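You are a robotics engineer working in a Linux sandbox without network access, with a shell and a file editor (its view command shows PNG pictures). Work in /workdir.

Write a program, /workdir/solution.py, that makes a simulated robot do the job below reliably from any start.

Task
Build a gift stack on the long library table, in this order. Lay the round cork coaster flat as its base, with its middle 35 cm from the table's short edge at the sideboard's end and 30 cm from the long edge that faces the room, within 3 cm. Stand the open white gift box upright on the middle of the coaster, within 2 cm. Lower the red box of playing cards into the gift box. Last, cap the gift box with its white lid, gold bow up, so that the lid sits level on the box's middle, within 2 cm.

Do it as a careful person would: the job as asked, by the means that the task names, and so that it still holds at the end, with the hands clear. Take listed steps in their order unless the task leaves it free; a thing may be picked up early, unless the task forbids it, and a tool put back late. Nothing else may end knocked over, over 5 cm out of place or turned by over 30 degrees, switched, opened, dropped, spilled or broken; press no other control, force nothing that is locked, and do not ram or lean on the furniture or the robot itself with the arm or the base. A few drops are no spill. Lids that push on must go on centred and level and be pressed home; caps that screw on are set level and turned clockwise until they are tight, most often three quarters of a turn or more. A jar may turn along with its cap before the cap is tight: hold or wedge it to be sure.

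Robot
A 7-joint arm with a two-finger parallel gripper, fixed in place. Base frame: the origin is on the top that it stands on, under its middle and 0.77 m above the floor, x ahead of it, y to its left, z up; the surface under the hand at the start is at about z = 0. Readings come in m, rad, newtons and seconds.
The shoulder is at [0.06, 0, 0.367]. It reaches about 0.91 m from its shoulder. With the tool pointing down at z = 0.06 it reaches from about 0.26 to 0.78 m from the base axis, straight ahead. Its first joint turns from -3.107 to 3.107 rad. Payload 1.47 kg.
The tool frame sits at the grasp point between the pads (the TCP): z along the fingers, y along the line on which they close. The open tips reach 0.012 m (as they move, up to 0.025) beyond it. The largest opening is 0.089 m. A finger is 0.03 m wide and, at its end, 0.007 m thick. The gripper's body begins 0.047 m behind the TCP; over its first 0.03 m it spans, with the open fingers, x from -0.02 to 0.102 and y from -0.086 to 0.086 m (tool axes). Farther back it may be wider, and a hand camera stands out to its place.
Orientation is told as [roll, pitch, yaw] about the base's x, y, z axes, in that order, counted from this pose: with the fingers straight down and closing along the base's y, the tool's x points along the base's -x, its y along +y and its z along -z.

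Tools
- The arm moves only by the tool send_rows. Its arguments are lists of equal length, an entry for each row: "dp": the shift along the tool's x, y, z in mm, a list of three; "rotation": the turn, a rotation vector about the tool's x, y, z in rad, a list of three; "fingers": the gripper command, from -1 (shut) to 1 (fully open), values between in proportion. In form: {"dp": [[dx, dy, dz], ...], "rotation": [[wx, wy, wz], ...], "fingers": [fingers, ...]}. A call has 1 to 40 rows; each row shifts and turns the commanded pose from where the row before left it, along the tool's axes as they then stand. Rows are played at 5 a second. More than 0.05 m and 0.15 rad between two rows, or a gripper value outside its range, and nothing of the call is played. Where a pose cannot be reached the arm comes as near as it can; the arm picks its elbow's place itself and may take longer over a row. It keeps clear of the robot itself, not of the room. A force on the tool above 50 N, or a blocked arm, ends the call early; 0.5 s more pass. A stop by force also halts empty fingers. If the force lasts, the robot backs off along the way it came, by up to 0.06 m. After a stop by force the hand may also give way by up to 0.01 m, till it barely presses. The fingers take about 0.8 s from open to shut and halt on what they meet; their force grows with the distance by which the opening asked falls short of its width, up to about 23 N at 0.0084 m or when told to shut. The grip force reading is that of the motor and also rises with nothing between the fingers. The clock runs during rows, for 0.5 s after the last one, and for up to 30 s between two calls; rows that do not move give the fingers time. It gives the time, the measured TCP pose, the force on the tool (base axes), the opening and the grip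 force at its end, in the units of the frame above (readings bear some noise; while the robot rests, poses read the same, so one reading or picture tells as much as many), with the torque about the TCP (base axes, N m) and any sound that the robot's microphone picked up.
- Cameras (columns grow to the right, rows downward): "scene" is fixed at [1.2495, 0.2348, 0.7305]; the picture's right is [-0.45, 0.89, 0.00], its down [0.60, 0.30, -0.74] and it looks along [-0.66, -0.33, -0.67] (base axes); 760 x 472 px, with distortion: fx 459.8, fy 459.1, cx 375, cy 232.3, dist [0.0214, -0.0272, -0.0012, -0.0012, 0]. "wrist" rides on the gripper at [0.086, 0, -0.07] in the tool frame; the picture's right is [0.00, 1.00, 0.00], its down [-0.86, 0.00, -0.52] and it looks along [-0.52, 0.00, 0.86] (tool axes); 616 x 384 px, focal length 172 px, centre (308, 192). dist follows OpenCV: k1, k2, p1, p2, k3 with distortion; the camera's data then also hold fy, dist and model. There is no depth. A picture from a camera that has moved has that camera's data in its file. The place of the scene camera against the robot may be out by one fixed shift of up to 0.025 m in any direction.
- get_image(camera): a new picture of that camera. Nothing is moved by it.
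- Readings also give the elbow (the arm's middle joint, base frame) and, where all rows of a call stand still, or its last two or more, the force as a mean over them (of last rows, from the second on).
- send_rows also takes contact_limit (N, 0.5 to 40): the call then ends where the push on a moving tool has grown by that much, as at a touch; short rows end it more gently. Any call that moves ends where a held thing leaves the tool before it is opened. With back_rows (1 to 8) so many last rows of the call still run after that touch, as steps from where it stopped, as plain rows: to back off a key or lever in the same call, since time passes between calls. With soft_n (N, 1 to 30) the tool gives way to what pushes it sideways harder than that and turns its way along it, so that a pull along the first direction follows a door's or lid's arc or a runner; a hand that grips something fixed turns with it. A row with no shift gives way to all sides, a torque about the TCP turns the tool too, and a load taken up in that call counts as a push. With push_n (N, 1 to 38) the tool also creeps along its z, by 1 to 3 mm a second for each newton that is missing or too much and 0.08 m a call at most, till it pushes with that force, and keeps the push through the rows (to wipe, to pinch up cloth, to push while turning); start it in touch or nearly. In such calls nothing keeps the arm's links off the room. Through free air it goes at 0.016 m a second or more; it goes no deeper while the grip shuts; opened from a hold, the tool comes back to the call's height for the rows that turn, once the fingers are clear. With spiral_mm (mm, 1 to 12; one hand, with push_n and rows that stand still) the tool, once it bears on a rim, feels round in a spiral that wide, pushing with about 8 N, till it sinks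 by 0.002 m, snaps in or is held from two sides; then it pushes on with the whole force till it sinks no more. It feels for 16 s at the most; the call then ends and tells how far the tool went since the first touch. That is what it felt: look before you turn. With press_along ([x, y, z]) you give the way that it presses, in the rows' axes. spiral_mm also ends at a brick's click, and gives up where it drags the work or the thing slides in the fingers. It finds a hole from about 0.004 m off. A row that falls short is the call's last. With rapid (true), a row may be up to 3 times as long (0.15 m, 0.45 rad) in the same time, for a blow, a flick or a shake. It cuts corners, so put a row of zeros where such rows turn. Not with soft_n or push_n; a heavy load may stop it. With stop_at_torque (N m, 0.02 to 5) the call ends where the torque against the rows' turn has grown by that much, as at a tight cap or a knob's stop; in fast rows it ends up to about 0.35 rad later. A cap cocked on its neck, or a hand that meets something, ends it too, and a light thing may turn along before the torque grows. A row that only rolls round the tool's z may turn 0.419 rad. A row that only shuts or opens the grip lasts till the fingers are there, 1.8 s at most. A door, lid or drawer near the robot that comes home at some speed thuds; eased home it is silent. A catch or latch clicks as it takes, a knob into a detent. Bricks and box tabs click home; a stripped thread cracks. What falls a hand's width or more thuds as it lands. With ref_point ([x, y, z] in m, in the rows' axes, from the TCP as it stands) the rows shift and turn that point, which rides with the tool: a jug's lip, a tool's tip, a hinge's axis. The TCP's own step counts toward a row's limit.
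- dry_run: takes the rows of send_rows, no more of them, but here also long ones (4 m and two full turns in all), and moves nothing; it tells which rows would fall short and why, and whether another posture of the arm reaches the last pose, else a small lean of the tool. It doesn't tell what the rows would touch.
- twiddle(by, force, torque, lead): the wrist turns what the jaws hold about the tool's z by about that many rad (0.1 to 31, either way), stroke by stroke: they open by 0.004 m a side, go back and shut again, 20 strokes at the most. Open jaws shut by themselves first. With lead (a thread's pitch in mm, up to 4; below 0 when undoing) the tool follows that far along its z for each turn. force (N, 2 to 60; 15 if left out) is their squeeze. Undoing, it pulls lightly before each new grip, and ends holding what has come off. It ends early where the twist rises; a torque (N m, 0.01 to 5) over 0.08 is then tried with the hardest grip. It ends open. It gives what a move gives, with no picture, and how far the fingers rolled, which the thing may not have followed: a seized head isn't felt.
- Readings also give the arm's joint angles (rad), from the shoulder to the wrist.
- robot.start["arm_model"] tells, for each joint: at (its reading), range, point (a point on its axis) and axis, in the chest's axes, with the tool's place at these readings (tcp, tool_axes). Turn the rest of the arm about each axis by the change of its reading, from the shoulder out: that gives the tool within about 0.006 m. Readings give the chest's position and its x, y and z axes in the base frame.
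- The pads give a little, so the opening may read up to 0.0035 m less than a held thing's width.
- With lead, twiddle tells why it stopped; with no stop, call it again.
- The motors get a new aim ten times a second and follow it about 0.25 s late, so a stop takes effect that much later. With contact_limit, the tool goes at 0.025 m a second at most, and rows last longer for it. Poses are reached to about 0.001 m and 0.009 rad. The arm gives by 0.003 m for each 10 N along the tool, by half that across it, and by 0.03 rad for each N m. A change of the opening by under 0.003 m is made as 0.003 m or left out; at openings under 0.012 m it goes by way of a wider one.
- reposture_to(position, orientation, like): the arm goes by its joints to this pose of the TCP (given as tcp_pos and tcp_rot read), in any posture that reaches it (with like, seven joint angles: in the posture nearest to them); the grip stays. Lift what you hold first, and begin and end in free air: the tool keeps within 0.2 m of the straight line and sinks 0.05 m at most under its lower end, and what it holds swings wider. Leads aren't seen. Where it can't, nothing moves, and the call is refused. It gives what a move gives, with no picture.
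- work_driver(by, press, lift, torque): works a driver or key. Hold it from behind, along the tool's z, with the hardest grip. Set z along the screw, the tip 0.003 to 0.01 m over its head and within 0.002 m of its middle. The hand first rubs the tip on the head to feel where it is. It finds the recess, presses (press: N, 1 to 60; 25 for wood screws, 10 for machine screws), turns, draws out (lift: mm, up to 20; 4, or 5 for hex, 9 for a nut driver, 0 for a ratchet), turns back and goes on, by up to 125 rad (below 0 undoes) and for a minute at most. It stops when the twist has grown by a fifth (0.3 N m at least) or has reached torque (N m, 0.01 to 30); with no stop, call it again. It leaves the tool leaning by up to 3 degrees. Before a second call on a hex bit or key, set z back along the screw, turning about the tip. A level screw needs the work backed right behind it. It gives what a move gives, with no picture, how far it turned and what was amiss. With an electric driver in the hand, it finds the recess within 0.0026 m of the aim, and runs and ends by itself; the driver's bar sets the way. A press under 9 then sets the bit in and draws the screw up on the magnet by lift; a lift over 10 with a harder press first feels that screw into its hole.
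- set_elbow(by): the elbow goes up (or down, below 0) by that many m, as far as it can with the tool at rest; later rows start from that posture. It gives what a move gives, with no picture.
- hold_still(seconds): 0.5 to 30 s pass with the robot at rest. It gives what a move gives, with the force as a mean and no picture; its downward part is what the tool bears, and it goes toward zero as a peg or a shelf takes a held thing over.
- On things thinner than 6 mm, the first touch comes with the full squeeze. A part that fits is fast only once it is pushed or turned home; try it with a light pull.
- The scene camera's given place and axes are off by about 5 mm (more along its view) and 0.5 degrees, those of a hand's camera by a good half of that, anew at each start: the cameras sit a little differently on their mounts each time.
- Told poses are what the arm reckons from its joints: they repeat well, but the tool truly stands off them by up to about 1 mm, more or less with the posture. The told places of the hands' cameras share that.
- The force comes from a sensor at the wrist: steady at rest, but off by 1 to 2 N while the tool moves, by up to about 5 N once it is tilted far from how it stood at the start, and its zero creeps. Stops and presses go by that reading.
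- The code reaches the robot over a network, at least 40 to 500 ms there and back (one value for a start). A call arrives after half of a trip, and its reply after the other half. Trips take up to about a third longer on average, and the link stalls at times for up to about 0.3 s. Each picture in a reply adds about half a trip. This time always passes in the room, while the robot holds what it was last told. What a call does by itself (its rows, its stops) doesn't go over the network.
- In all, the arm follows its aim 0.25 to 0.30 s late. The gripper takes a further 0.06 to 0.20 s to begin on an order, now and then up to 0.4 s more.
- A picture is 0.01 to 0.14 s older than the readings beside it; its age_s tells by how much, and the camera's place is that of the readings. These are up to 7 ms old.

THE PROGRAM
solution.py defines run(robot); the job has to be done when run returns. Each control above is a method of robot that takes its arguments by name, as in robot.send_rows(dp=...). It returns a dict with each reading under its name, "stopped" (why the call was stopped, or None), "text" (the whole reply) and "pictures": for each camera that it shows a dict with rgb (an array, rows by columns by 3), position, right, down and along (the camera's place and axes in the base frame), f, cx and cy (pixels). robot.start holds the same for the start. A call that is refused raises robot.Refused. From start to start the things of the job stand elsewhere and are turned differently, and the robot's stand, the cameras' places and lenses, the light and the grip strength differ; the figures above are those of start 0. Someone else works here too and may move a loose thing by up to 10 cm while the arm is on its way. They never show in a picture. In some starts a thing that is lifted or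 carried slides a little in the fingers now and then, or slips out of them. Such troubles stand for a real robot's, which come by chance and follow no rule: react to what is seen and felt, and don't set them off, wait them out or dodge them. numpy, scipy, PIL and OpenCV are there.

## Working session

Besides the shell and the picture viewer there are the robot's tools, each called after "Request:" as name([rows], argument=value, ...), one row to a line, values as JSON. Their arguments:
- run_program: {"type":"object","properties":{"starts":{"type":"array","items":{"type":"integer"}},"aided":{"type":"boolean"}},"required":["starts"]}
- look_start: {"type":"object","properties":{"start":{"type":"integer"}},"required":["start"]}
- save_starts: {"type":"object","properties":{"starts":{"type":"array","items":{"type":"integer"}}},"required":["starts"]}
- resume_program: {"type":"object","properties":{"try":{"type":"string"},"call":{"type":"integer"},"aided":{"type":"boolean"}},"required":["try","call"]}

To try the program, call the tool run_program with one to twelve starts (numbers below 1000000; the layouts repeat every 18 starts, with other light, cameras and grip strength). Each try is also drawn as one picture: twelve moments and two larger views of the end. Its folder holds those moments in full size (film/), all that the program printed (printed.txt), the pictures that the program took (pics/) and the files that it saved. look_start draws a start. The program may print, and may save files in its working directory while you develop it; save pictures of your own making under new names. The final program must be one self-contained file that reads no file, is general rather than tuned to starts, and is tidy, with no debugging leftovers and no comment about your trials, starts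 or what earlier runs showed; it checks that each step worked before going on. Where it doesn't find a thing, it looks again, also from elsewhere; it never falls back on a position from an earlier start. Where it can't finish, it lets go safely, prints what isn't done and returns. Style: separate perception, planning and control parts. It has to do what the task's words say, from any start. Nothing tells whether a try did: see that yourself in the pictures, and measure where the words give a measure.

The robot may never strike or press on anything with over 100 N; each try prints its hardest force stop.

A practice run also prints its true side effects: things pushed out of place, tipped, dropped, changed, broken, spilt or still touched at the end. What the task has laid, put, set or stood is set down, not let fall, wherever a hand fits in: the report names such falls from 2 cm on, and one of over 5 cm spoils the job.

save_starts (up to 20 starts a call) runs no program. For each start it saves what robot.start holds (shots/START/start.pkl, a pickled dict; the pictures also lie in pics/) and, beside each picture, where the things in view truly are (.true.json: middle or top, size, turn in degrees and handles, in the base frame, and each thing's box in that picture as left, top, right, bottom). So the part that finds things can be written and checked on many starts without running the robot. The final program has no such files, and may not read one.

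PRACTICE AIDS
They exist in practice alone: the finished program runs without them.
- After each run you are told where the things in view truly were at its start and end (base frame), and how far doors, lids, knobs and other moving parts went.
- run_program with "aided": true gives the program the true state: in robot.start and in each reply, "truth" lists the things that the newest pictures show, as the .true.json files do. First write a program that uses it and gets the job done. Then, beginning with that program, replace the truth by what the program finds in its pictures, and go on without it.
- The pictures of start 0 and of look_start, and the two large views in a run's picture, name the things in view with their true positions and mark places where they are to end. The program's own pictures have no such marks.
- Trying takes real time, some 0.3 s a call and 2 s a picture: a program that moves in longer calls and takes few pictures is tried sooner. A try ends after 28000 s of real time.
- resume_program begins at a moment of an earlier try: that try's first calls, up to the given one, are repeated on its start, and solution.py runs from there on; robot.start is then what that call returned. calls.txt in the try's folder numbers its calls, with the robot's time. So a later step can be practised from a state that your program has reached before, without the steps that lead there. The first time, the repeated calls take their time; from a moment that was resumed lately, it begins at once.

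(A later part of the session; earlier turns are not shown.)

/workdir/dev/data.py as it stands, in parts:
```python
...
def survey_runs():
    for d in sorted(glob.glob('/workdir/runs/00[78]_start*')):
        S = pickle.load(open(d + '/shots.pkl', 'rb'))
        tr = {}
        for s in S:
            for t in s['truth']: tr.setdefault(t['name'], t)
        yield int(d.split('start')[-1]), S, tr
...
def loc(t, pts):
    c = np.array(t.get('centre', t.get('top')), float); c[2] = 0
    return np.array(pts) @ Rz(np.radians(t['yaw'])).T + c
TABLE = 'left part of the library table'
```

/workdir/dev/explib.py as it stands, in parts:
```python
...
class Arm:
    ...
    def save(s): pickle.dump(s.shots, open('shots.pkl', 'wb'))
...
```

```bash
cd /workdir; ls; ls dev dev/parts runs; nproc; free -g
```

```text
dev
pics
runs
shots
solution.py
start0
dev:
data.py
e1.py
e2.py
e3.py
e4.py
e5.py
e6.py
explib.py
parts
t_find.py
vis.py

dev/parts:
00_head.py
10_perception.py

runs:
002_start0
003_start0
004_start14
005_start14
006_start14
007_start18
007_start19
007_start20
007_start21
007_start22
007_start23
007_start24
007_start25
007_start26
007_start27
007_start28
007_start29
008_start30
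008_start31
008_start32
008_start33
008_start34
008_start35
2
               total        used        free      shared  buff/cache   available
Mem:               3           0           3           0           0           3
Swap:              0           0           0
```

```bash
cd /workdir; cat dev/parts/00_head.py dev/parts/10_perception.py
```

```text
"""Build a gift stack: coaster, gift box, playing cards, lid.

Perception  fits edge models of the things and of the table's corner to wrist-camera pictures.
Planning    picks pushes, grasps and paths that are in reach and keep clear of the clutter.
Control     carries them out with guarded moves, and checks each step before the next.
"""
import itertools
from dataclasses import dataclass, replace

import cv2
import numpy as np
from scipy.spatial.transform import Rotation

FROM_SHORT_EDGE = 0.35
FROM_LONG_EDGE = 0.30

UP = np.array([0.0, 0.0, 1.0])


class Setback(Exception):
    """A step did not go as planned; it may be tried again after a fresh look."""


# ----------------------------------------------------------------------------------------------
# Geometry
# ----------------------------------------------------------------------------------------------

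def wrap(angle, period=2 * np.pi):
    return (angle + period / 2) % period - period / 2


def ramp(value, low, high):
    return np.clip((value - low) / (high - low), 0.0, 1.0)


def flat(point):
    return np.array([point[0], point[1], 0.0])


def direction(angle):
    return np.array([np.cos(angle), np.sin(angle), 0.0])


def bearing(vector):
    return np.arctan2(vector[1], vector[0])


def apart(a, b):
    """Distance between two points, seen from above."""
    return float(np.hypot(a[0] - b[0], a[1] - b[1]))


def turn(vector):
    return Rotation.from_rotvec(vector).as_matrix()


def grid(*axes):
    return np.stack(np.meshgrid(*axes, indexing="ij"), -1).reshape(-1, len(axes))


@dataclass(frozen=True, eq=False)
class Pose:
    position: np.ndarray
    rotation: np.ndarray

    @classmethod
    def upright(cls, position, yaw=0.0):
        return cls(np.array(position, float), turn(yaw * UP))

    def __matmul__(self, other):
        return Pose(self.apply(other.position), self.rotation @ other.rotation)

    def inverse(self):
        return Pose(-self.position @ self.rotation, self.rotation.T)

    def apply(self, points):
        return points @ self.rotation.T + self.position

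    def shifted(self, offset):
        return Pose(self.position + offset, self.rotation)

    def angle_to(self, other):
        return float(Rotation.from_matrix(self.rotation.T @ other.rotation).magnitude())

    @property
    def yaw(self):
        return bearing(self.rotation[:, 0])

    @property
    def tilt(self):
        return float(np.arccos(np.clip(self.rotation[2, 2], -1.0, 1.0)))


# ----------------------------------------------------------------------------------------------
# Perception
# ----------------------------------------------------------------------------------------------

WHITE, GOLD, RED, CORK = range(4)


@dataclass(frozen=True, eq=False)
class Edges:
    """Sample points on a thing's edges, in its own frame."""
    point: np.ndarray
    along: np.ndarray
    outward: np.ndarray
    face_a: np.ndarray
    face_b: np.ndarray
    colour: np.ndarray

    @classmethod
    def of(cls, samples):
        return cls(*(np.array(column) for column in zip(*samples)))

    def pick(self, which):
        return Edges(*(column[which] for column in vars(self).values()))

    def outline(self, eye):
        """The samples that bound a patch of colour for an eye at this place."""
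        sight = eye - self.point
        return self.pick((sight * self.face_a).sum(1) * (sight * self.face_b).sum(1) < 0)


@dataclass(frozen=True, eq=False)
class Shape:
    """A prism with its origin in the middle of its underside."""
    name: str
    half: tuple
    height: float
    period: float
    colour: int
    edges: Edges
    patches: tuple

    @property
    def corners(self):
        return grid((-self.half[0], self.half[0]), (-self.half[1], self.half[1]), (0.0, self.height))

    @property
    def radius(self):
        return float(np.hypot(*self.half)) if self.period else self.half[0]


def block_edges(half, height, colour, bevel=0.0, count=12):
    samples = []
    for side in range(4):
        normal, along = direction(side * np.pi / 2), direction((side + 1) * np.pi / 2)
        out, wide = half[side % 2], half[1 - side % 2]
        for s in np.linspace(-0.86, 0.86, count) * wide:
            foot = out * normal + s * along
            top = foot + height * UP - bevel * (normal + UP)
            samples.append((foot, along, (normal - UP) / np.sqrt(2), normal, -UP, colour))
            samples.append((top, along, (normal + UP) / np.sqrt(2), normal, UP, colour))
        for z in np.arange(0.015, height - 0.015, 0.012):
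            corner = out * normal + wide * along + z * UP
            samples.append((corner, UP, (normal + along) / np.sqrt(2), normal, along, colour))
    return samples


def disc_edges(radius, height, colour, count=48):
    samples = []
    for angle in np.arange(count) * 2 * np.pi / count:
        normal, along = direction(angle), direction(angle + np.pi / 2)
        for z, face in ((0.0, -UP), (height, UP)):
            samples.append((radius * normal + z * UP, along, (normal + face) / np.sqrt(2), normal, face, colour))
    return samples


def ribbon_edges(half_width, height):
    spots = np.linspace(0.028, 0.060, 6)
    return [(np.array([side * half_width, y, height]), direction(np.pi / 2), side * direction(0.0), UP, -UP, GOLD)
            for side in (-1, 1) for y in np.concatenate([spots, -spots])]


def patches(colour, xs, ys, z):
    return tuple((point, colour) for point in grid(xs, ys, [z]))


COASTER = Shape("coaster", (0.05, 0.05), 0.006, 0.0, CORK,
                Edges.of(disc_edges(0.05, 0.006, CORK)),
                patches(CORK, (-0.025, 0.0, 0.025), (-0.025, 0.0, 0.025), 0.006))
BOX = Shape("gift box", (0.065, 0.065), 0.097, np.pi / 2, WHITE,
            Edges.of(block_edges((0.065, 0.065), 0.097, WHITE)),
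            patches(WHITE, (-0.05, 0.0, 0.05), (-0.05, 0.0, 0.05), 0.097))
CARDS = Shape("playing cards", (0.033, 0.046), 0.019, np.pi, RED,
              Edges.of(block_edges((0.033, 0.046), 0.019, RED)),
              patches(RED, (-0.02, 0.02), (-0.03, -0.01, 0.01, 0.03), 0.019))
LID = Shape("lid", (0.069, 0.069), 0.029, np.pi, WHITE,
            Edges.of(block_edges((0.069, 0.069), 0.029, WHITE) + ribbon_edges(0.008, 0.029)),
            patches(WHITE, (-0.045, 0.045), (-0.05, 0.05), 0.029)
            + patches(GOLD, (0.0,), (-0.055, 0.055), 0.029)
            + patches(GOLD, (-0.022, 0.0, 0.022), (0.0,), 0.046))


def chroma(rgb):
    """Log colour ratios, which hardly change with shade; a colour cast only shifts them."""
    log = np.log(cv2.GaussianBlur(rgb.astype(np.float32), (0, 0), 0.7) + 6.0)
    return np.dstack([log[..., 0] - log[..., 1], log[..., 1] - log[..., 2]])


class Camera:
    def __init__(self, picture):
        self.eye = np.array(picture["position"], float)
        self.axes = np.array([picture["right"], picture["down"], picture["along"]], float)
        self.focal = float(picture["f"])
        self.centre = np.array([picture["cx"], picture["cy"]], float) - 0.5
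        self.rows, self.columns = picture["rgb"].shape[:2]

    def project(self, points):
        local = (points - self.eye) @ self.axes.T
        return self.centre + self.focal * local[..., :2] / np.maximum(local[..., 2:], 1e-3)

    def lookup(self, image, pixels):
        """Nearest pixels of an image; zero outside of it."""
        u, v = np.rint(pixels[..., 0]).astype(int), np.rint(pixels[..., 1]).astype(int)
        inside = (u >= 0) & (v >= 0) & (u < self.columns) & (v < self.rows)
        values = image[v * inside, u * inside]
        return values * (inside if image.ndim == 2 else inside[..., None])

    def shadow(self, points):
        """The mask that the convex hull of these points covers in the picture."""
        mask = np.zeros((self.rows, self.columns), np.uint8)
        hull = cv2.convexHull(np.clip(self.project(points), -3000, 3000).astype(np.int32))
        return cv2.fillConvexPoly(mask, hull, 1).astype(bool)


def wood_colour(picture, middle):
    """The commonest colour around a point of the table top."""
    camera = Camera(picture)
    span = np.linspace(-0.2, 0.2, 60)
    pixels = camera.project(flat(middle) + grid(span, span, [0.0]))
    values = camera.lookup(chroma(picture["rgb"]), pixels)
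    values = values[camera.lookup(picture["rgb"].max(2) > 70, pixels)]
    colour = np.median(values, 0)
    for width in (0.08, 0.04, 0.03):
        near = np.linalg.norm(values - colour, axis=1) < width
        colour = np.median(values[near], 0) if near.any() else colour
    return colour


class View(Camera):
    """A wrist picture with its colours told against that of the table."""

    HAND_BODY = grid((0.0, 0.027), (-0.056, 0.056), (-0.07, -0.058))

    def __init__(self, picture, wood, tool):
        super().__init__(picture)
        self.rgb = cv2.GaussianBlur(picture["rgb"].astype(np.float32), (0, 0), 0.6)
        relative = chroma(picture["rgb"]) - wood
        depth = relative @ np.float32([0.545, 0.84])
        self.redness = relative @ np.float32([0.84, -0.545])
        self.colours = np.dstack([
            ramp(-depth, 0.06, 0.17) * ramp(abs(self.redness), 0.14, 0.07),
            ramp(-self.redness, 0.04, 0.16) * ramp(depth, -0.1, 0.15),
            ramp(self.redness, 0.15, 0.45),
            ramp(depth, 0.03, 0.13) * ramp(abs(self.redness), 0.07, 0.03),
        ]).astype(np.float32)
        brightness = self.rgb.max(2)
        black = (brightness < 0.33 * np.percentile(brightness, 65)) & (self.redness < 0.15)
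        fingers = cv2.morphologyEx(black.astype(np.uint8), cv2.MORPH_CLOSE, np.ones((7, 7), np.uint8))
        body = np.maximum.accumulate(self.shadow(tool.apply(self.HAND_BODY)), axis=0)
        self.seen = ~cv2.dilate(fingers | body.astype(np.uint8), np.ones((5, 5), np.uint8)).astype(bool)
        self.wood = self.seen & (depth > -0.1) & (self.redness > -0.05) & (self.redness < 0.16)

    def colour_at(self, pixels, colours):
        """How well each pixel has the colour asked for it, and whether it is in sight at all."""
        values = self.lookup(self.colours, pixels)
        index = np.broadcast_to(colours, values.shape[:-1])[..., None]
        return np.take_along_axis(values, index, -1)[..., 0], self.lookup(self.seen, pixels)


@dataclass(frozen=True, eq=False)
class Sighting:
    pose: Pose
    fit: float      # share of the outline in sight that lies on edges of the picture
    shown: float    # share of the outline that is in sight

    @property
    def sure(self):
        return self.fit > 0.6 and self.shown > 0.3


def patch_match(shape, views, rotation, places):
    """For each place, how well the shape's faces would have their colours there."""
    points, colours = (np.array(column) for column in zip(*shape.patches))
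    total, count = 0.0, 1.0
    for view in views:
        match, seen = view.colour_at(view.project(places[:, None] + points @ rotation.T), colours)
        total, count = total + (match * seen).sum(1), count + seen.sum(1)
    return total / count


def outline_match(shape, views, rotation, places, width):
    """For each place, how well the shape's colours would end at its outline there."""
    total, count = 0.0, 10.0
    for view in views:
        edges = shape.edges.outline((view.eye - places.mean(0)) @ rotation)
        points, step = places[:, None] + edges.point @ rotation.T, width * edges.outward @ rotation.T
        inner, inner_seen = view.colour_at(view.project(points - step), edges.colour)
        outer, outer_seen = view.colour_at(view.project(points + step), edges.colour)
        seen = inner_seen & outer_seen
        total, count = total + ((inner - outer) * seen).sum(1), count + seen.sum(1)
    return total / count


def guesses(shape, views, middle, span, count=3, step=0.007):
    """The best few upright poses of the shape within span of middle, at its height."""
    axis = np.arange(-span, span + step / 2, step)
    places = middle + grid(axis, axis, [0.0])
    tiles = np.rint(places[:, :2] / 0.12) @ [1, 100]
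    found = []
    for yaw in np.arange(0.0, shape.period or 0.1, np.pi / 20):
        rotation = turn(yaw * UP)
        faces = patch_match(shape, views, rotation, places)
        for tile in np.unique(tiles[faces > 0.45]):
            which = np.flatnonzero((tiles == tile) & (faces > 0.45))
            score = outline_match(shape, views, rotation, places[which], step) + 0.4 * faces[which]
            found.append((score.max(), Pose(places[which[score.argmax()]], rotation)))
    best = []
    for _, pose in sorted(found, key=lambda entry: -entry[0]):
        if all(apart(pose.position, other.position) > 0.03 for other in best) and len(best) < count:
            best.append(pose)
    return best


def trace_edges(shape, view, pose, reach):
    """Looks across each outline sample, up to reach (m), for the edge in the picture.

    Gives the samples in sight, the edge's pixel and normal for each, and whether one was found.
    """
    edges = shape.edges.outline(pose.inverse().apply(view.eye))
    pixel = view.project(pose.apply(edges.point))
    along = view.project(pose.apply(edges.point + 0.001 * edges.along)) - pixel
    outward = view.project(pose.apply(edges.point + 0.001 * edges.outward)) - pixel
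    normal = along[:, ::-1] * [1, -1] / (np.linalg.norm(along, axis=1, keepdims=True) + 1e-9)
    normal *= np.sign((normal * outward).sum(1, keepdims=True))
    steps = int(np.clip(2 * reach * view.focal / np.linalg.norm(pose.position - view.eye), 4, 50))
    margin = 6
    offsets = np.arange(-steps - margin, steps + margin + 1) / 2
    line = (pixel[:, None] + offsets[:, None] * normal[:, None]).astype(np.float32)
    match, seen = view.colour_at(line, edges.colour[:, None])
    shown = seen[:, steps:steps + 2 * margin + 1].all(1)
    rgb = cv2.remap(view.rgb, line[..., 0], line[..., 1], cv2.INTER_LINEAR, borderMode=cv2.BORDER_REPLICATE)

    def beside(values, shift):
        return values[:, margin + shift:values.shape[1] - margin + shift]

    drop = sum(beside(match, -shift) - beside(match, shift) for shift in (3, 4, 5)) / 3
    drop *= beside(seen, -5) & beside(seen, 5)
    slope = np.linalg.norm(beside(rgb, 1) - beside(rgb, -1), axis=2)
    strength = np.maximum(drop, 0.0) * slope
    rows, peak = np.arange(len(pixel)), strength[:, 1:-1].argmax(1) + 1
    before, at, after = (slope[rows, peak + shift] for shift in (-1, 0, 1))
    nudge = np.clip((after - before) / (2 * np.maximum(2 * at - before - after, 1e-3)), -1.0, 1.0)
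    hit = pixel + ((peak - steps + nudge) / 2)[:, None] * normal
    found = drop[rows, peak] > 0.3
    return edges.point[shown], hit[shown], normal[shown], found[shown], len(pixel)


STANDING = np.array([0.05, 0.05, 0.0005, 0.001, 0.001, 0.5])
LEVEL = np.array([0.05, 0.05, 0.01, 0.003, 0.003, 0.5])
LOOSE = np.array([0.02, 0.02, 0.02, 0.1, 0.1, 0.2])


def refine(shape, views, guess, slack=STANDING, reaches=(0.012, 0.006, 0.003, 0.002)):
    """Fits the shape's outline to the views; slack tells how far it may shift and turn from the guess."""
    def pose_at(change):
        return guess @ Pose(change[:3], turn(change[3:]))

    def misses(change):
        pose = pose_at(change)
        return np.concatenate([((view.project(pose.apply(points)) - hit) * normal).sum(1)
                               for view, (points, hit, normal, _, _) in zip(views, traces)])

    change, spread = np.zeros(6), 4.0
    for reach in reaches:
        traces = [trace_edges(shape, view, pose_at(change), reach) for view in views]
        found = np.concatenate([trace[3] for trace in traces])
        if found.sum() < 8:
            return Sighting(guess, 0.0, len(found) / sum(trace[4] for trace in traces))
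        for _ in range(4):
            miss = misses(change)
            slopes = np.column_stack([(misses(change + 1e-5 * unit) - miss) / 1e-5 for unit in np.eye(6)])
            spread = np.clip(1.5 * np.median(abs(miss[found])), 0.5, 10.0)
            weight = found / (1 + (miss / (1.5 * spread)) ** 2) ** 2 / (3 * spread) ** 2
            change -= np.linalg.solve(slopes.T @ (weight[:, None] * slopes) + np.diag(slack ** -2.0),
                                      slopes.T @ (weight * miss) + change / slack ** 2)
    fit = (found & (abs(misses(change)) < 1.6)).mean()
    return Sighting(pose_at(change), float(fit), len(found) / sum(trace[4] for trace in traces))


def find(shape, views, middle, span, slack=LEVEL):
    """The surest sighting of the shape standing within span of middle, or None."""
    sightings = [refine(shape, views, guess, slack) for guess in guesses(shape, views, middle, span)]
    sightings = [sighting for sighting in sightings if sighting.sure]
    return max(sightings, key=lambda sighting: sighting.fit * min(sighting.shown, 0.6), default=None)
```

```bash
cd /workdir; cat dev/explib.py dev/e5.py dev/data.py dev/vis.py dev/t_find.py
```

```text
import numpy as np, pickle, time, math
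from scipy.spatial.transform import Rotation as Rot
np.set_printoptions(precision=4, suppress=True, linewidth=160)
R0 = np.diag([-1.0, 1.0, -1.0])
def rot_of(r): return Rot.from_euler('xyz', r['tcp_rot']).as_matrix() @ R0
def euler_of(R): return Rot.from_matrix(R @ R0.T).as_euler('xyz')
def Rz(a): return Rot.from_euler('z', a).as_matrix()
def tool(heading, lean=0.0):
    """tool x (camera side) points along heading; fingers lean toward heading by lean"""
    x = np.array([np.cos(lean), 0, np.sin(lean)]); z = np.array([np.sin(lean), 0, -np.cos(lean)])
    return Rz(heading) @ np.column_stack([x, np.cross(z, x), z])
class Arm:
    def __init__(s, robot):
        s.r = robot; s.last = robot.start; s.p = np.array(robot.start['tcp_pos']); s.R = rot_of(robot.start); s.f = 1.0
        s.shots = []
    def note(s, r, tag=''):
        s.last = r
        print(tag, 't', r['clock'], 'p', r['tcp_pos'], 'rot', r['tcp_rot'], 'F', r['force'], 'M', r['moment'], 'gap', r['finger_gap'], 'gf', r['gripper_force'], 'q', r['joint angles'], 'stop', r['stopped'], 'pics', list(r.get('pictures') or {}))
        return r
    def rows(s, p, R, step, turn):
        n = max(1, int(np.ceil(max(np.linalg.norm(p - s.p) / step, np.linalg.norm(Rot.from_matrix(s.R.T @ R).as_rotvec()) / turn))))
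        w = Rot.from_matrix(s.R.T @ R).as_rotvec() / n
        dp, rot, Rc = [], [], s.R
        for i in range(n):
            dp.append((Rc.T @ (p - s.p) / n * 1000).tolist()); rot.append(w.tolist()); Rc = Rc @ Rot.from_rotvec(w).as_matrix()
        return dp, rot
    def go(s, p, R=None, f=None, step=0.04, turn=0.14, still=0, tag='go', **kw):
        p = np.array(p, float); R = s.R if R is None else R
        if f is not None: s.f = f
        dp, rot = s.rows(p, R, step, turn)
        dp += [[0, 0, 0]] * still; rot += [[0, 0, 0]] * still
        for i in range(0, len(dp), 40):
            r = s.r.send_rows(dp=dp[i:i+40], rotation=rot[i:i+40], fingers=[s.f] * len(dp[i:i+40]), **kw)
            s.note(r, tag)
            if r['stopped']: break
        if r['stopped']: s.p = np.array(r['tcp_pos']); s.R = rot_of(r)
        else: s.p, s.R = p, R
        return r
    def grip(s, f, n=2):
        s.f = f
        return s.note(s.r.send_rows(dp=[[0,0,0]]*n, rotation=[[0,0,0]]*n, fingers=[f]*n), 'grip')
    def repose(s, p, R, like=None):
        kw = dict(like=list(like)) if like is not None else {}
        r = s.r.reposture_to(position=list(map(float, p)), orientation=euler_of(R).tolist(), **kw)
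        s.p, s.R = np.array(p, float), R
        return s.note(r, 'repose')
    def shot(s, cam, tag=''):
        r = s.r.get_image(camera=cam)
        s.shots.append(dict(tag=tag, cam=cam, pic=r['pictures'][cam], truth=r.get('truth'), reading={k: v for k, v in s.last.items() if k not in ('pictures', 'truth')}, text=r['text']))
        return r
    def save(s): pickle.dump(s.shots, open('shots.pkl', 'wb'))
def thing(r, name):
    for t in r['truth']:
        if t['name'] == name: return t
def tip(gap): return np.interp(gap, [0, .0224, .0444, .0668, .078, .0888], [.0246, .0254, .024, .0199, .0165, .0125])
def cmd(gap): return gap / 0.0888 * 2 - 1
def T(a, name, tag='', cam='scene'):
    r = a.shot(cam, tag); t = thing(r, name); print('   TRUE', tag, t and {k: t[k] for k in ('name', 'centre', 'yaw', 'tilt', 'foot_top_z')}); return t
def still(a, tag='still'): return a.note(a.r.hold_still(seconds=0.6), tag)
def brief(s, r, tag=''):
    s.last = r
    print(tag, 't', r['clock'], 'p', r['tcp_pos'], 'rot', r['tcp_rot'], 'F', r['force'], 'M', r['moment'], 'gap', r['finger_gap'], 'gf', r['gripper_force'], 'stop', r['stopped'], [l for l in r['text'].split('\n') if 'sound' in l or 'hear' in l])
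    return r
Arm.note = brief
def run(robot):
    try: work(robot)
    finally: A.save()
def near(h, p, period):
    az = math.atan2(p[1], p[0] - 0.06)
    return az + (h - az + period / 2) % period - period / 2
def P(t): return np.array([t['centre'][0], t['centre'][1], 0]), np.radians(t['yaw'])
def work(robot):
    global A
    A = a = Arm(robot); Z = np.array([0, 0, 1.0]); a.f = 0
    a.go(a.p + 0.1 * Z)
    r = a.go(a.p, tool(3.3, 0)); print(r['text']); print({k: v for k, v in r.items() if k not in ('text', 'truth')})
    a.p = np.array(r['tcp_pos']); a.R = rot_of(r)
    r = a.go(a.p, tool(1.5, 0)); print(r['text'])
    a.go([0.6, -0.2, 0.3], tool(0, 0))
    r = a.go([0.85, -0.1, 0.3], tool(0, 0)); print(r['text']); a.p = np.array(r['tcp_pos']); a.R = rot_of(r)
    r = a.go([0.6, -0.2, 0.25], tool(0, 0)); print(r['text']); a.p = np.array(r['tcp_pos']); a.R = rot_of(r)
    print(robot.dry_run(dp=[[300, 0, 0]], rotation=[[0, 0, 0]], fingers=[0])['text'])
    print(robot.dry_run(dp=[[-300, 0, 200], [-60, 0, 0], [-60, 0, 0]], rotation=[[0, 0, 0]] * 3, fingers=[0] * 3)['text'])
    b, byaw = P(T(a, 'gift box'))
    l, yaw = P(T(a, 'box lid')); yaw = near(yaw, l, np.pi); sk = np.radians(8)
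    a.go(l + 0.2 * Z, tool(yaw + sk, 0), f=0); a.go(l + 0.09 * Z, still=1); a.shot('wrist', 'lid pre')
    a.go(l + 0.057 * Z, step=0.01, still=1); a.grip(-1); T(a, 'box lid', 'gripped', cam='wrist')
    a.go(a.p + 0.125 * Z, step=0.02, still=2); t = T(a, 'box lid', 'lifted', cam='wrist')
    h = near(byaw, b, np.pi / 2) + sk
    a.go(b - Rz(h) @ [0.13, 0, 0] + 0.2 * Z, tool(h, 0), still=2); T(a, 'box lid', 'before', cam='wrist')
    a.go(b + 0.17 * Z, still=2); l2, y2 = P(T(a, 'box lid', 'over', cam='wrist'))
    a.go(a.p + b - l2, still=2); T(a, 'box lid', 'over', cam='wrist')
    a.go(a.p - 0.045 * Z, step=0.002, contact_limit=3, tag='cap'); still(a); T(a, 'box lid', 'capped', cam='wrist'); T(a, 'gift box')
    a.go(a.p - 0.005 * Z, step=0.002, contact_limit=8, tag='cap'); still(a); T(a, 'box lid', 'capped', cam='wrist')
    a.grip(0); a.go(a.p + 0.12 * Z); T(a, 'box lid', 'done', cam='wrist'); T(a, 'box lid', 'done')
import glob, pickle, json, numpy as np
def survey_runs():
    for d in sorted(glob.glob('/workdir/runs/00[78]_start*')):
        S = pickle.load(open(d + '/shots.pkl', 'rb'))
        tr = {}
        for s in S:
            for t in s['truth']: tr.setdefault(t['name'], t)
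        yield int(d.split('start')[-1]), S, tr
def saved_starts():
    for d in sorted(glob.glob('/workdir/shots/*'), key=lambda s: int(s.split('/')[-1])):
        st = pickle.load(open(d + '/start.pkl', 'rb')); tr = {}
        for c in ('scene', 'wrist'):
            for t in json.load(open(f'{d}/pics/000_{c}.true.json'))['things']: tr.setdefault(t['name'], t)
        yield int(d.split('/')[-1]), st, tr
def Rz(a): return np.array([[np.cos(a), -np.sin(a), 0], [np.sin(a), np.cos(a), 0], [0, 0, 1]])
def loc(t, pts):
    c = np.array(t.get('centre', t.get('top')), float); c[2] = 0
    return np.array(pts) @ Rz(np.radians(t['yaw'])).T + c
TABLE = 'left part of the library table'
import numpy as np, cv2, pickle
def project(pic, P):
    P = np.atleast_2d(P) - pic['position']
    z = P @ pic['along']; x = P @ pic['right'] / z; y = P @ pic['down'] / z
    if 'dist' in pic:
        k1,k2,p1,p2,k3 = pic['dist']; r2 = x*x+y*y; g = 1+k1*r2+k2*r2**2+k3*r2**3
        x, y = x*g+2*p1*x*y+p2*(r2+2*x*x), y*g+p1*(r2+2*y*y)+2*p2*x*y
    return np.stack([pic['cx']+pic['f']*x, pic['cy']+pic.get('fy',pic['f'])*y], -1)
def plane(pic, o, u, v, ur, vr, res):
    U, V = np.meshgrid(np.arange(*ur, res), np.arange(*vr, res))
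    P = o + U[...,None]*u + V[...,None]*v
    uv = project(pic, P.reshape(-1,3)).reshape(*U.shape,2).astype(np.float32)
    return cv2.remap(pic['rgb'], uv[...,0], uv[...,1], cv2.INTER_CUBIC)
def save(name, im): cv2.imwrite(name, im[...,::-1])
import sys, time; sys.path.insert(0,'/workdir/dev')
from data import *
exec(open('/workdir/dev/parts/00_head.py').read() + open('/workdir/dev/parts/10_perception.py').read())
from explib import rot_of
NAMES = {COASTER:'coaster', BOX:'gift box', CARDS:'pack of cards', LID:'box lid'}
def mk(s, wood): return View(s['pic'], wood, Pose(np.array(s['reading']['tcp_pos']), rot_of(s['reading'])))
def err(shape, sg, t):
    if sg is None: return 'NONE'.ljust(38)
    d = (sg.pose.position - [t['centre'][0], t['centre'][1], t['foot_top_z'][0]]) * 1000
    dy = np.degrees(wrap(sg.pose.yaw - np.radians(t['yaw']), shape.period)) if shape.period else 0
    return f'{d[0]:5.1f} {d[1]:5.1f} {d[2]:5.1f} {dy:5.1f}d f{sg.fit:.2f} s{sg.shown:.2f}|'
if __name__ == '__main__':
  for s, S, tr in survey_runs():
    sc = S[0]['pic']; C = sc['position'] - sc['along'] * sc['position'][2] / sc['along'][2]
    wood = wood_colour(S[2]['pic'], C)
    V = [mk(x, wood) for x in S[2:5]]
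    t0 = time.time(); mid = np.array([0.06, 0, 0]) + 0.58 * direction(bearing(C - [0.06, 0, 0]))
    print(s, ' '.join(err(sh, find(sh, V, mid, 0.42), tr[n]) for sh, n in NAMES.items()), f'{time.time()-t0:.1f}s')
    t0 = time.time()
    print('  ', ' '.join(err(sh, find(sh, [mk([x for x in S if x['tag']==n][0], wood)], flat(tr[n]['centre']), 0.13), tr[n]) for sh, n in NAMES.items()), f'{time.time()-t0:.1f}s')
```

View /workdir/start0/pics/000_scene.png

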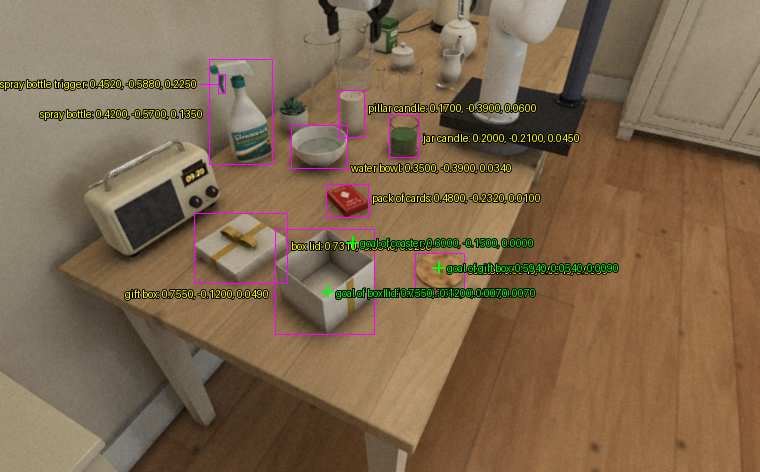

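```bash
cd /workdir/dev; cat e6.py; cat > /tmp/lay.py <<'E'
import sys; sys.path.insert(0,'/workdir/dev')
from data import *
np.set_printoptions(precision=3,suppress=True)
for s,S,tr in survey_runs():
    t=tr[TABLE]; c=loc(t,[[0.28,0.40,0]])[0]; g=loc(t,[[-0.07,0.10,0]])[0]
    def f(n):
        p=np.array(tr[n]['centre']); return f"({p[0]:.2f},{p[1]:.2f}) r{np.hypot(p[0]-.06,p[1]):.2f} y{tr[n]['yaw']:4.0f} dg{np.hypot(*(p-g)[:2]):.2f}"
    print(s%18,'yaw',t['yaw'],'corner',c[:2],'goal',g[:2],'rg %.2f'%np.hypot(g[0]-.06,g[1]),'| co',f('coaster'),'| box',f('gift box'),'| ca',f('pack of cards'),'| lid',f('box lid'))
print({k:(v.get('centre',v.get('top')),v.get('size'),v.get('yaw')) for k,v in tr.items()})
E
python /tmp/lay.py
```

```text
def P(t): return np.array([t['centre'][0], t['centre'][1], 0]), np.radians(t['yaw'])
def pol(az, r, z): return np.array([0.06 + r * np.cos(az), r * np.sin(az), z])
def run(robot):
    a = Arm(robot); Z = np.array([0, 0, 1.0]); a.f = -0.8
    Arm.note = lambda s, r, tag='': (setattr(s, 'last', r), r)[1]
    sc = robot.start['pictures']['scene']
    C = sc['position'] - sc['along'] * sc['position'][2] / sc['along'][2]
    az = math.atan2(C[1], C[0] - 0.06)
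    print('look-at', C, az)
    for cam in ('scene', 'wrist'):
        a.shots.append(dict(tag='start', cam=cam, pic=robot.start['pictures'][cam], truth=robot.start['truth'], reading={k: v for k, v in robot.start.items() if k not in ('pictures', 'truth')}))
    q7 = robot.start['joint angles'][6]
    h0 = np.pi if q7 < 0 else -np.pi
    a.go([a.p[0], a.p[1], 0.38], tool((h0 + az) / 2, 0))
    seen = {}
    for d, r in ((0, 0.42), (0.3, 0.62), (-0.2, 0.62)):
        a.go(pol(az + d, r, 0.36), tool(az + d, 0.5), still=1)
        rr = a.shot('wrist', 'survey')
        for t in rr['truth']: seen[t['name']] = t
    a.shot('scene', 'survey')
    for n in ('box lid', 'gift box', 'coaster', 'pack of cards'):
        if n not in seen: print('missing', n); continue
        c, _ = P(seen[n]); z = math.atan2(c[1], c[0] - 0.06); r = np.hypot(c[0] - 0.06, c[1])
        a.go(pol(z, min(max(r - 0.06, 0.33), 0.72), 0.22), tool(z, 0.3), still=1); a.shot('wrist', n)
    a.save()
0 yaw 0.0 corner [0.95 0.15] goal [ 0.6  -0.15] rg 0.56 | co (0.59,0.05) r0.54 y  -3 dg0.20 | box (0.76,-0.12) r0.71 y -16 dg0.16 | ca (0.48,-0.23) r0.48 y -29 dg0.15 | lid (0.73,-0.35) r0.76 y-102 dg0.24
1 yaw 0.0 corner [0.9  0.15] goal [ 0.55 -0.15] rg 0.51 | co (0.37,0.06) r0.32 y-177 dg0.27 | box (0.72,0.07) r0.66 y -59 dg0.27 | ca (0.43,-0.35) r0.51 y  19 dg0.23 | lid (0.74,-0.33) r0.75 y 163 dg0.26
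2 yaw 0.0 corner [0.95 0.15] goal [ 0.6  -0.15] rg 0.56 | co (0.49,-0.07) r0.44 y-110 dg0.13 | box (0.71,0.01) r0.66 y-164 dg0.19 | ca (0.62,-0.31) r0.64 y-106 dg0.16 | lid (0.82,-0.19) r0.79 y 129 dg0.23
3 yaw 0.0 corner [0.95 0.2 ] goal [ 0.6 -0.1] rg 0.55 | co (0.59,0.05) r0.53 y 148 dg0.15 | box (0.81,-0.01) r0.76 y  26 dg0.23 | ca (0.51,-0.29) r0.53 y 117 dg0.21 | lid (0.80,-0.23) r0.77 y -19 dg0.24
4 yaw 0.0 corner [0.95 0.2 ] goal [ 0.6 -0.1] rg 0.55 | co (0.60,0.11) r0.55 y 172 dg0.21 | box (0.82,0.10) r0.77 y  44 dg0.30 | ca (0.53,-0.28) r0.55 y 119 dg0.19 | lid (0.80,-0.22) r0.77 y   4 dg0.23
5 yaw 0.0 corner [0.95 0.2 ] goal [ 0.6 -0.1] rg 0.55 | co (0.62,-0.01) r0.56 y -34 dg0.09 | box (0.79,0.14) r0.74 y  82 dg0.30 | ca (0.48,-0.32) r0.53 y-177 dg0.25 | lid (0.73,-0.32) r0.75 y-167 dg0.26
6 yaw 0.0 corner [0.95 0.2 ] goal [ 0.6 -0.1] rg 0.55 | co (0.73,0.09) r0.68 y-137 dg0.24 | box (0.80,-0.12) r0.75 y -98 dg0.20 | ca (0.48,-0.19) r0.46 y  -3 dg0.15 | lid (0.72,-0.36) r0.76 y -88 dg0.29
7 yaw 0.0 corner [0.95 0.15] goal [ 0.6  -0.15] rg 0.56 | co (0.45,0.01) r0.39 y  -1 dg0.23 | box (0.79,-0.02) r0.73 y-170 dg0.23 | ca (0.61,-0.43) r0.69 y -30 dg0.28 | lid (0.85,-0.29) r0.84 y 127 dg0.29
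8 yaw 0.0 corner [0.9  0.15] goal [ 0.55 -0.15] rg 0.51 | co (0.45,-0.06) r0.39 y-139 dg0.13 | box (0.78,0.03) r0.72 y -67 dg0.29 | ca (0.37,-0.23) r0.39 y -83 dg0.19 | lid (0.76,-0.20) r0.73 y  82 dg0.22
9 yaw 0.0 corner [0.9  0.15] goal [ 0.55 -0.15] rg 0.51 | co (0.45,-0.07) r0.40 y -87 dg0.13 | box (0.79,-0.10) r0.74 y  86 dg0.25 | ca (0.39,-0.18) r0.38 y  86 dg0.17 | lid (0.71,-0.29) r0.72 y  50 dg0.22
10 yaw 0.0 corner [0.95 0.25] goal [ 0.6  -0.05] rg 0.54 | co (0.55,0.07) r0.49 y 155 dg0.14 | box (0.76,0.16) r0.71 y  41 dg0.26 | ca (0.67,-0.31) r0.68 y-131 dg0.27 | lid (0.86,-0.07) r0.80 y -54 dg0.26
11 yaw 0.0 corner [0.95 0.2 ] goal [ 0.6 -0.1] rg 0.55 | co (0.48,0.10) r0.43 y 178 dg0.23 | box (0.75,0.01) r0.69 y 167 dg0.18 | ca (0.55,-0.36) r0.61 y 149 dg0.26 | lid (0.79,-0.22) r0.76 y -26 dg0.23
12 yaw 0.0 corner [0.95 0.25] goal [ 0.6  -0.05] rg 0.54 | co (0.55,0.14) r0.51 y   0 dg0.20 | box (0.84,-0.01) r0.79 y  11 dg0.25 | ca (0.66,-0.16) r0.62 y 168 dg0.13 | lid (0.81,-0.30) r0.81 y 174 dg0.32
13 yaw 0.0 corner [0.95 0.2 ] goal [ 0.6 -0.1] rg 0.55 | co (0.42,0.13) r0.39 y   5 dg0.29 | box (0.79,0.06) r0.73 y 106 dg0.25 | ca (0.61,-0.27) r0.61 y   3 dg0.17 | lid (0.81,-0.32) r0.82 y   7 dg0.30
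14 yaw 0.0 corner [0.9  0.15] goal [ 0.55 -0.15] rg 0.51 | co (0.39,0.08) r0.34 y  22 dg0.28 | box (0.78,-0.12) r0.73 y -73 dg0.23 | ca (0.49,-0.34) r0.55 y 158 dg0.19 | lid (0.69,-0.33) r0.71 y -98 dg0.23
15 yaw 45.0 corner [0.53  0.742] goal [0.495 0.282] rg 0.52 | co (0.43,0.51) r0.63 y 153 dg0.24 | box (0.61,0.43) r0.70 y-115 dg0.18 | ca (0.44,0.10) r0.39 y  48 dg0.19 | lid (0.83,0.27) r0.81 y  64 dg0.33
16 yaw 45.0 corner [0.53  0.742] goal [0.495 0.282] rg 0.52 | co (0.44,0.41) r0.56 y  15 dg0.14 | box (0.57,0.58) r0.77 y  98 dg0.31 | ca (0.65,0.08) r0.59 y-152 dg0.25 | lid (0.83,0.35) r0.84 y  22 dg0.34
17 yaw 0.0 corner [0.9  0.15] goal [ 0.55 -0.15] rg 0.51 | co (0.35,-0.04) r0.30 y-133 dg0.23 | box (0.83,-0.11) r0.78 y 110 dg0.28 | ca (0.40,-0.24) r0.42 y  -2 dg0.17 | lid (0.77,-0.34) r0.79 y  10 dg0.29
{'coaster': ([0.355, -0.036, 0.003], [0.1, 0.1, 0.006], -133.0), 'left part of the library table': ([0.62, -0.25, 0.0], [0.52, 0.74], 0.0), 'gift box': ([0.828, -0.106, 0.049], [0.131, 0.131, 0.097], 110.0), 'pack of cards': ([0.404, -0.241, 0.01], [0.066, 0.092, 0.019], -2.0), 'box lid': ([0.773, -0.342, 0.026], [0.139, 0.139, 0.052], 10.0), 'radio tuning knob': ([0.598, -0.497, 0.056], None, None), 'radio volume knob': ([0.644, -0.504, 0.056], None, None), 'spray bottle trigger': ([0.402, -0.588, 0.225], None, None), 'radio': ([0.688, -0.562, 0.096], [0.26, 0.086, 0.192], 172.0), 'spray bottle': ([0.37, -0.57, 0.135], [0.111, 0.058, 0.27], 150.0), 'jar candle': ([0.15, -0.21, 0.045], [0.08, 0.08, 0.09], 180.0), 'water bowl': ([0.3, -0.39, 0.034], [0.15, 0.148, 0.068], 180.0), 'pillar candle': ([0.12, -0.39, 0.06], [0.068, 0.068, 0.119], 180.0), 'door key': ([0.05, -0.27, 0.001], [0.05, 0.023, 0.002], 30.0), 'succulent': ([0.19, -0.55, 0.053], [0.084, 0.084, 0.105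], 180.0), 'bud vase': ([-0.01, -0.36, 0.075], [0.069, 0.069, 0.15], 180.0)}
```

```bash
cd /workdir/dev; cat > /tmp/m.py <<'E'
import sys; sys.path.insert(0,'/workdir/dev')
from data import *; from vis import *
rows=[]
for s,S,tr in survey_runs():
    if s in (19,30,34): rows.append(np.hstack([x['pic']['rgb'] for x in S[2:5]]))
save('/tmp/a.png',np.vstack(rows))
E
python /tmp/m.py
```

```text
(no output)
```

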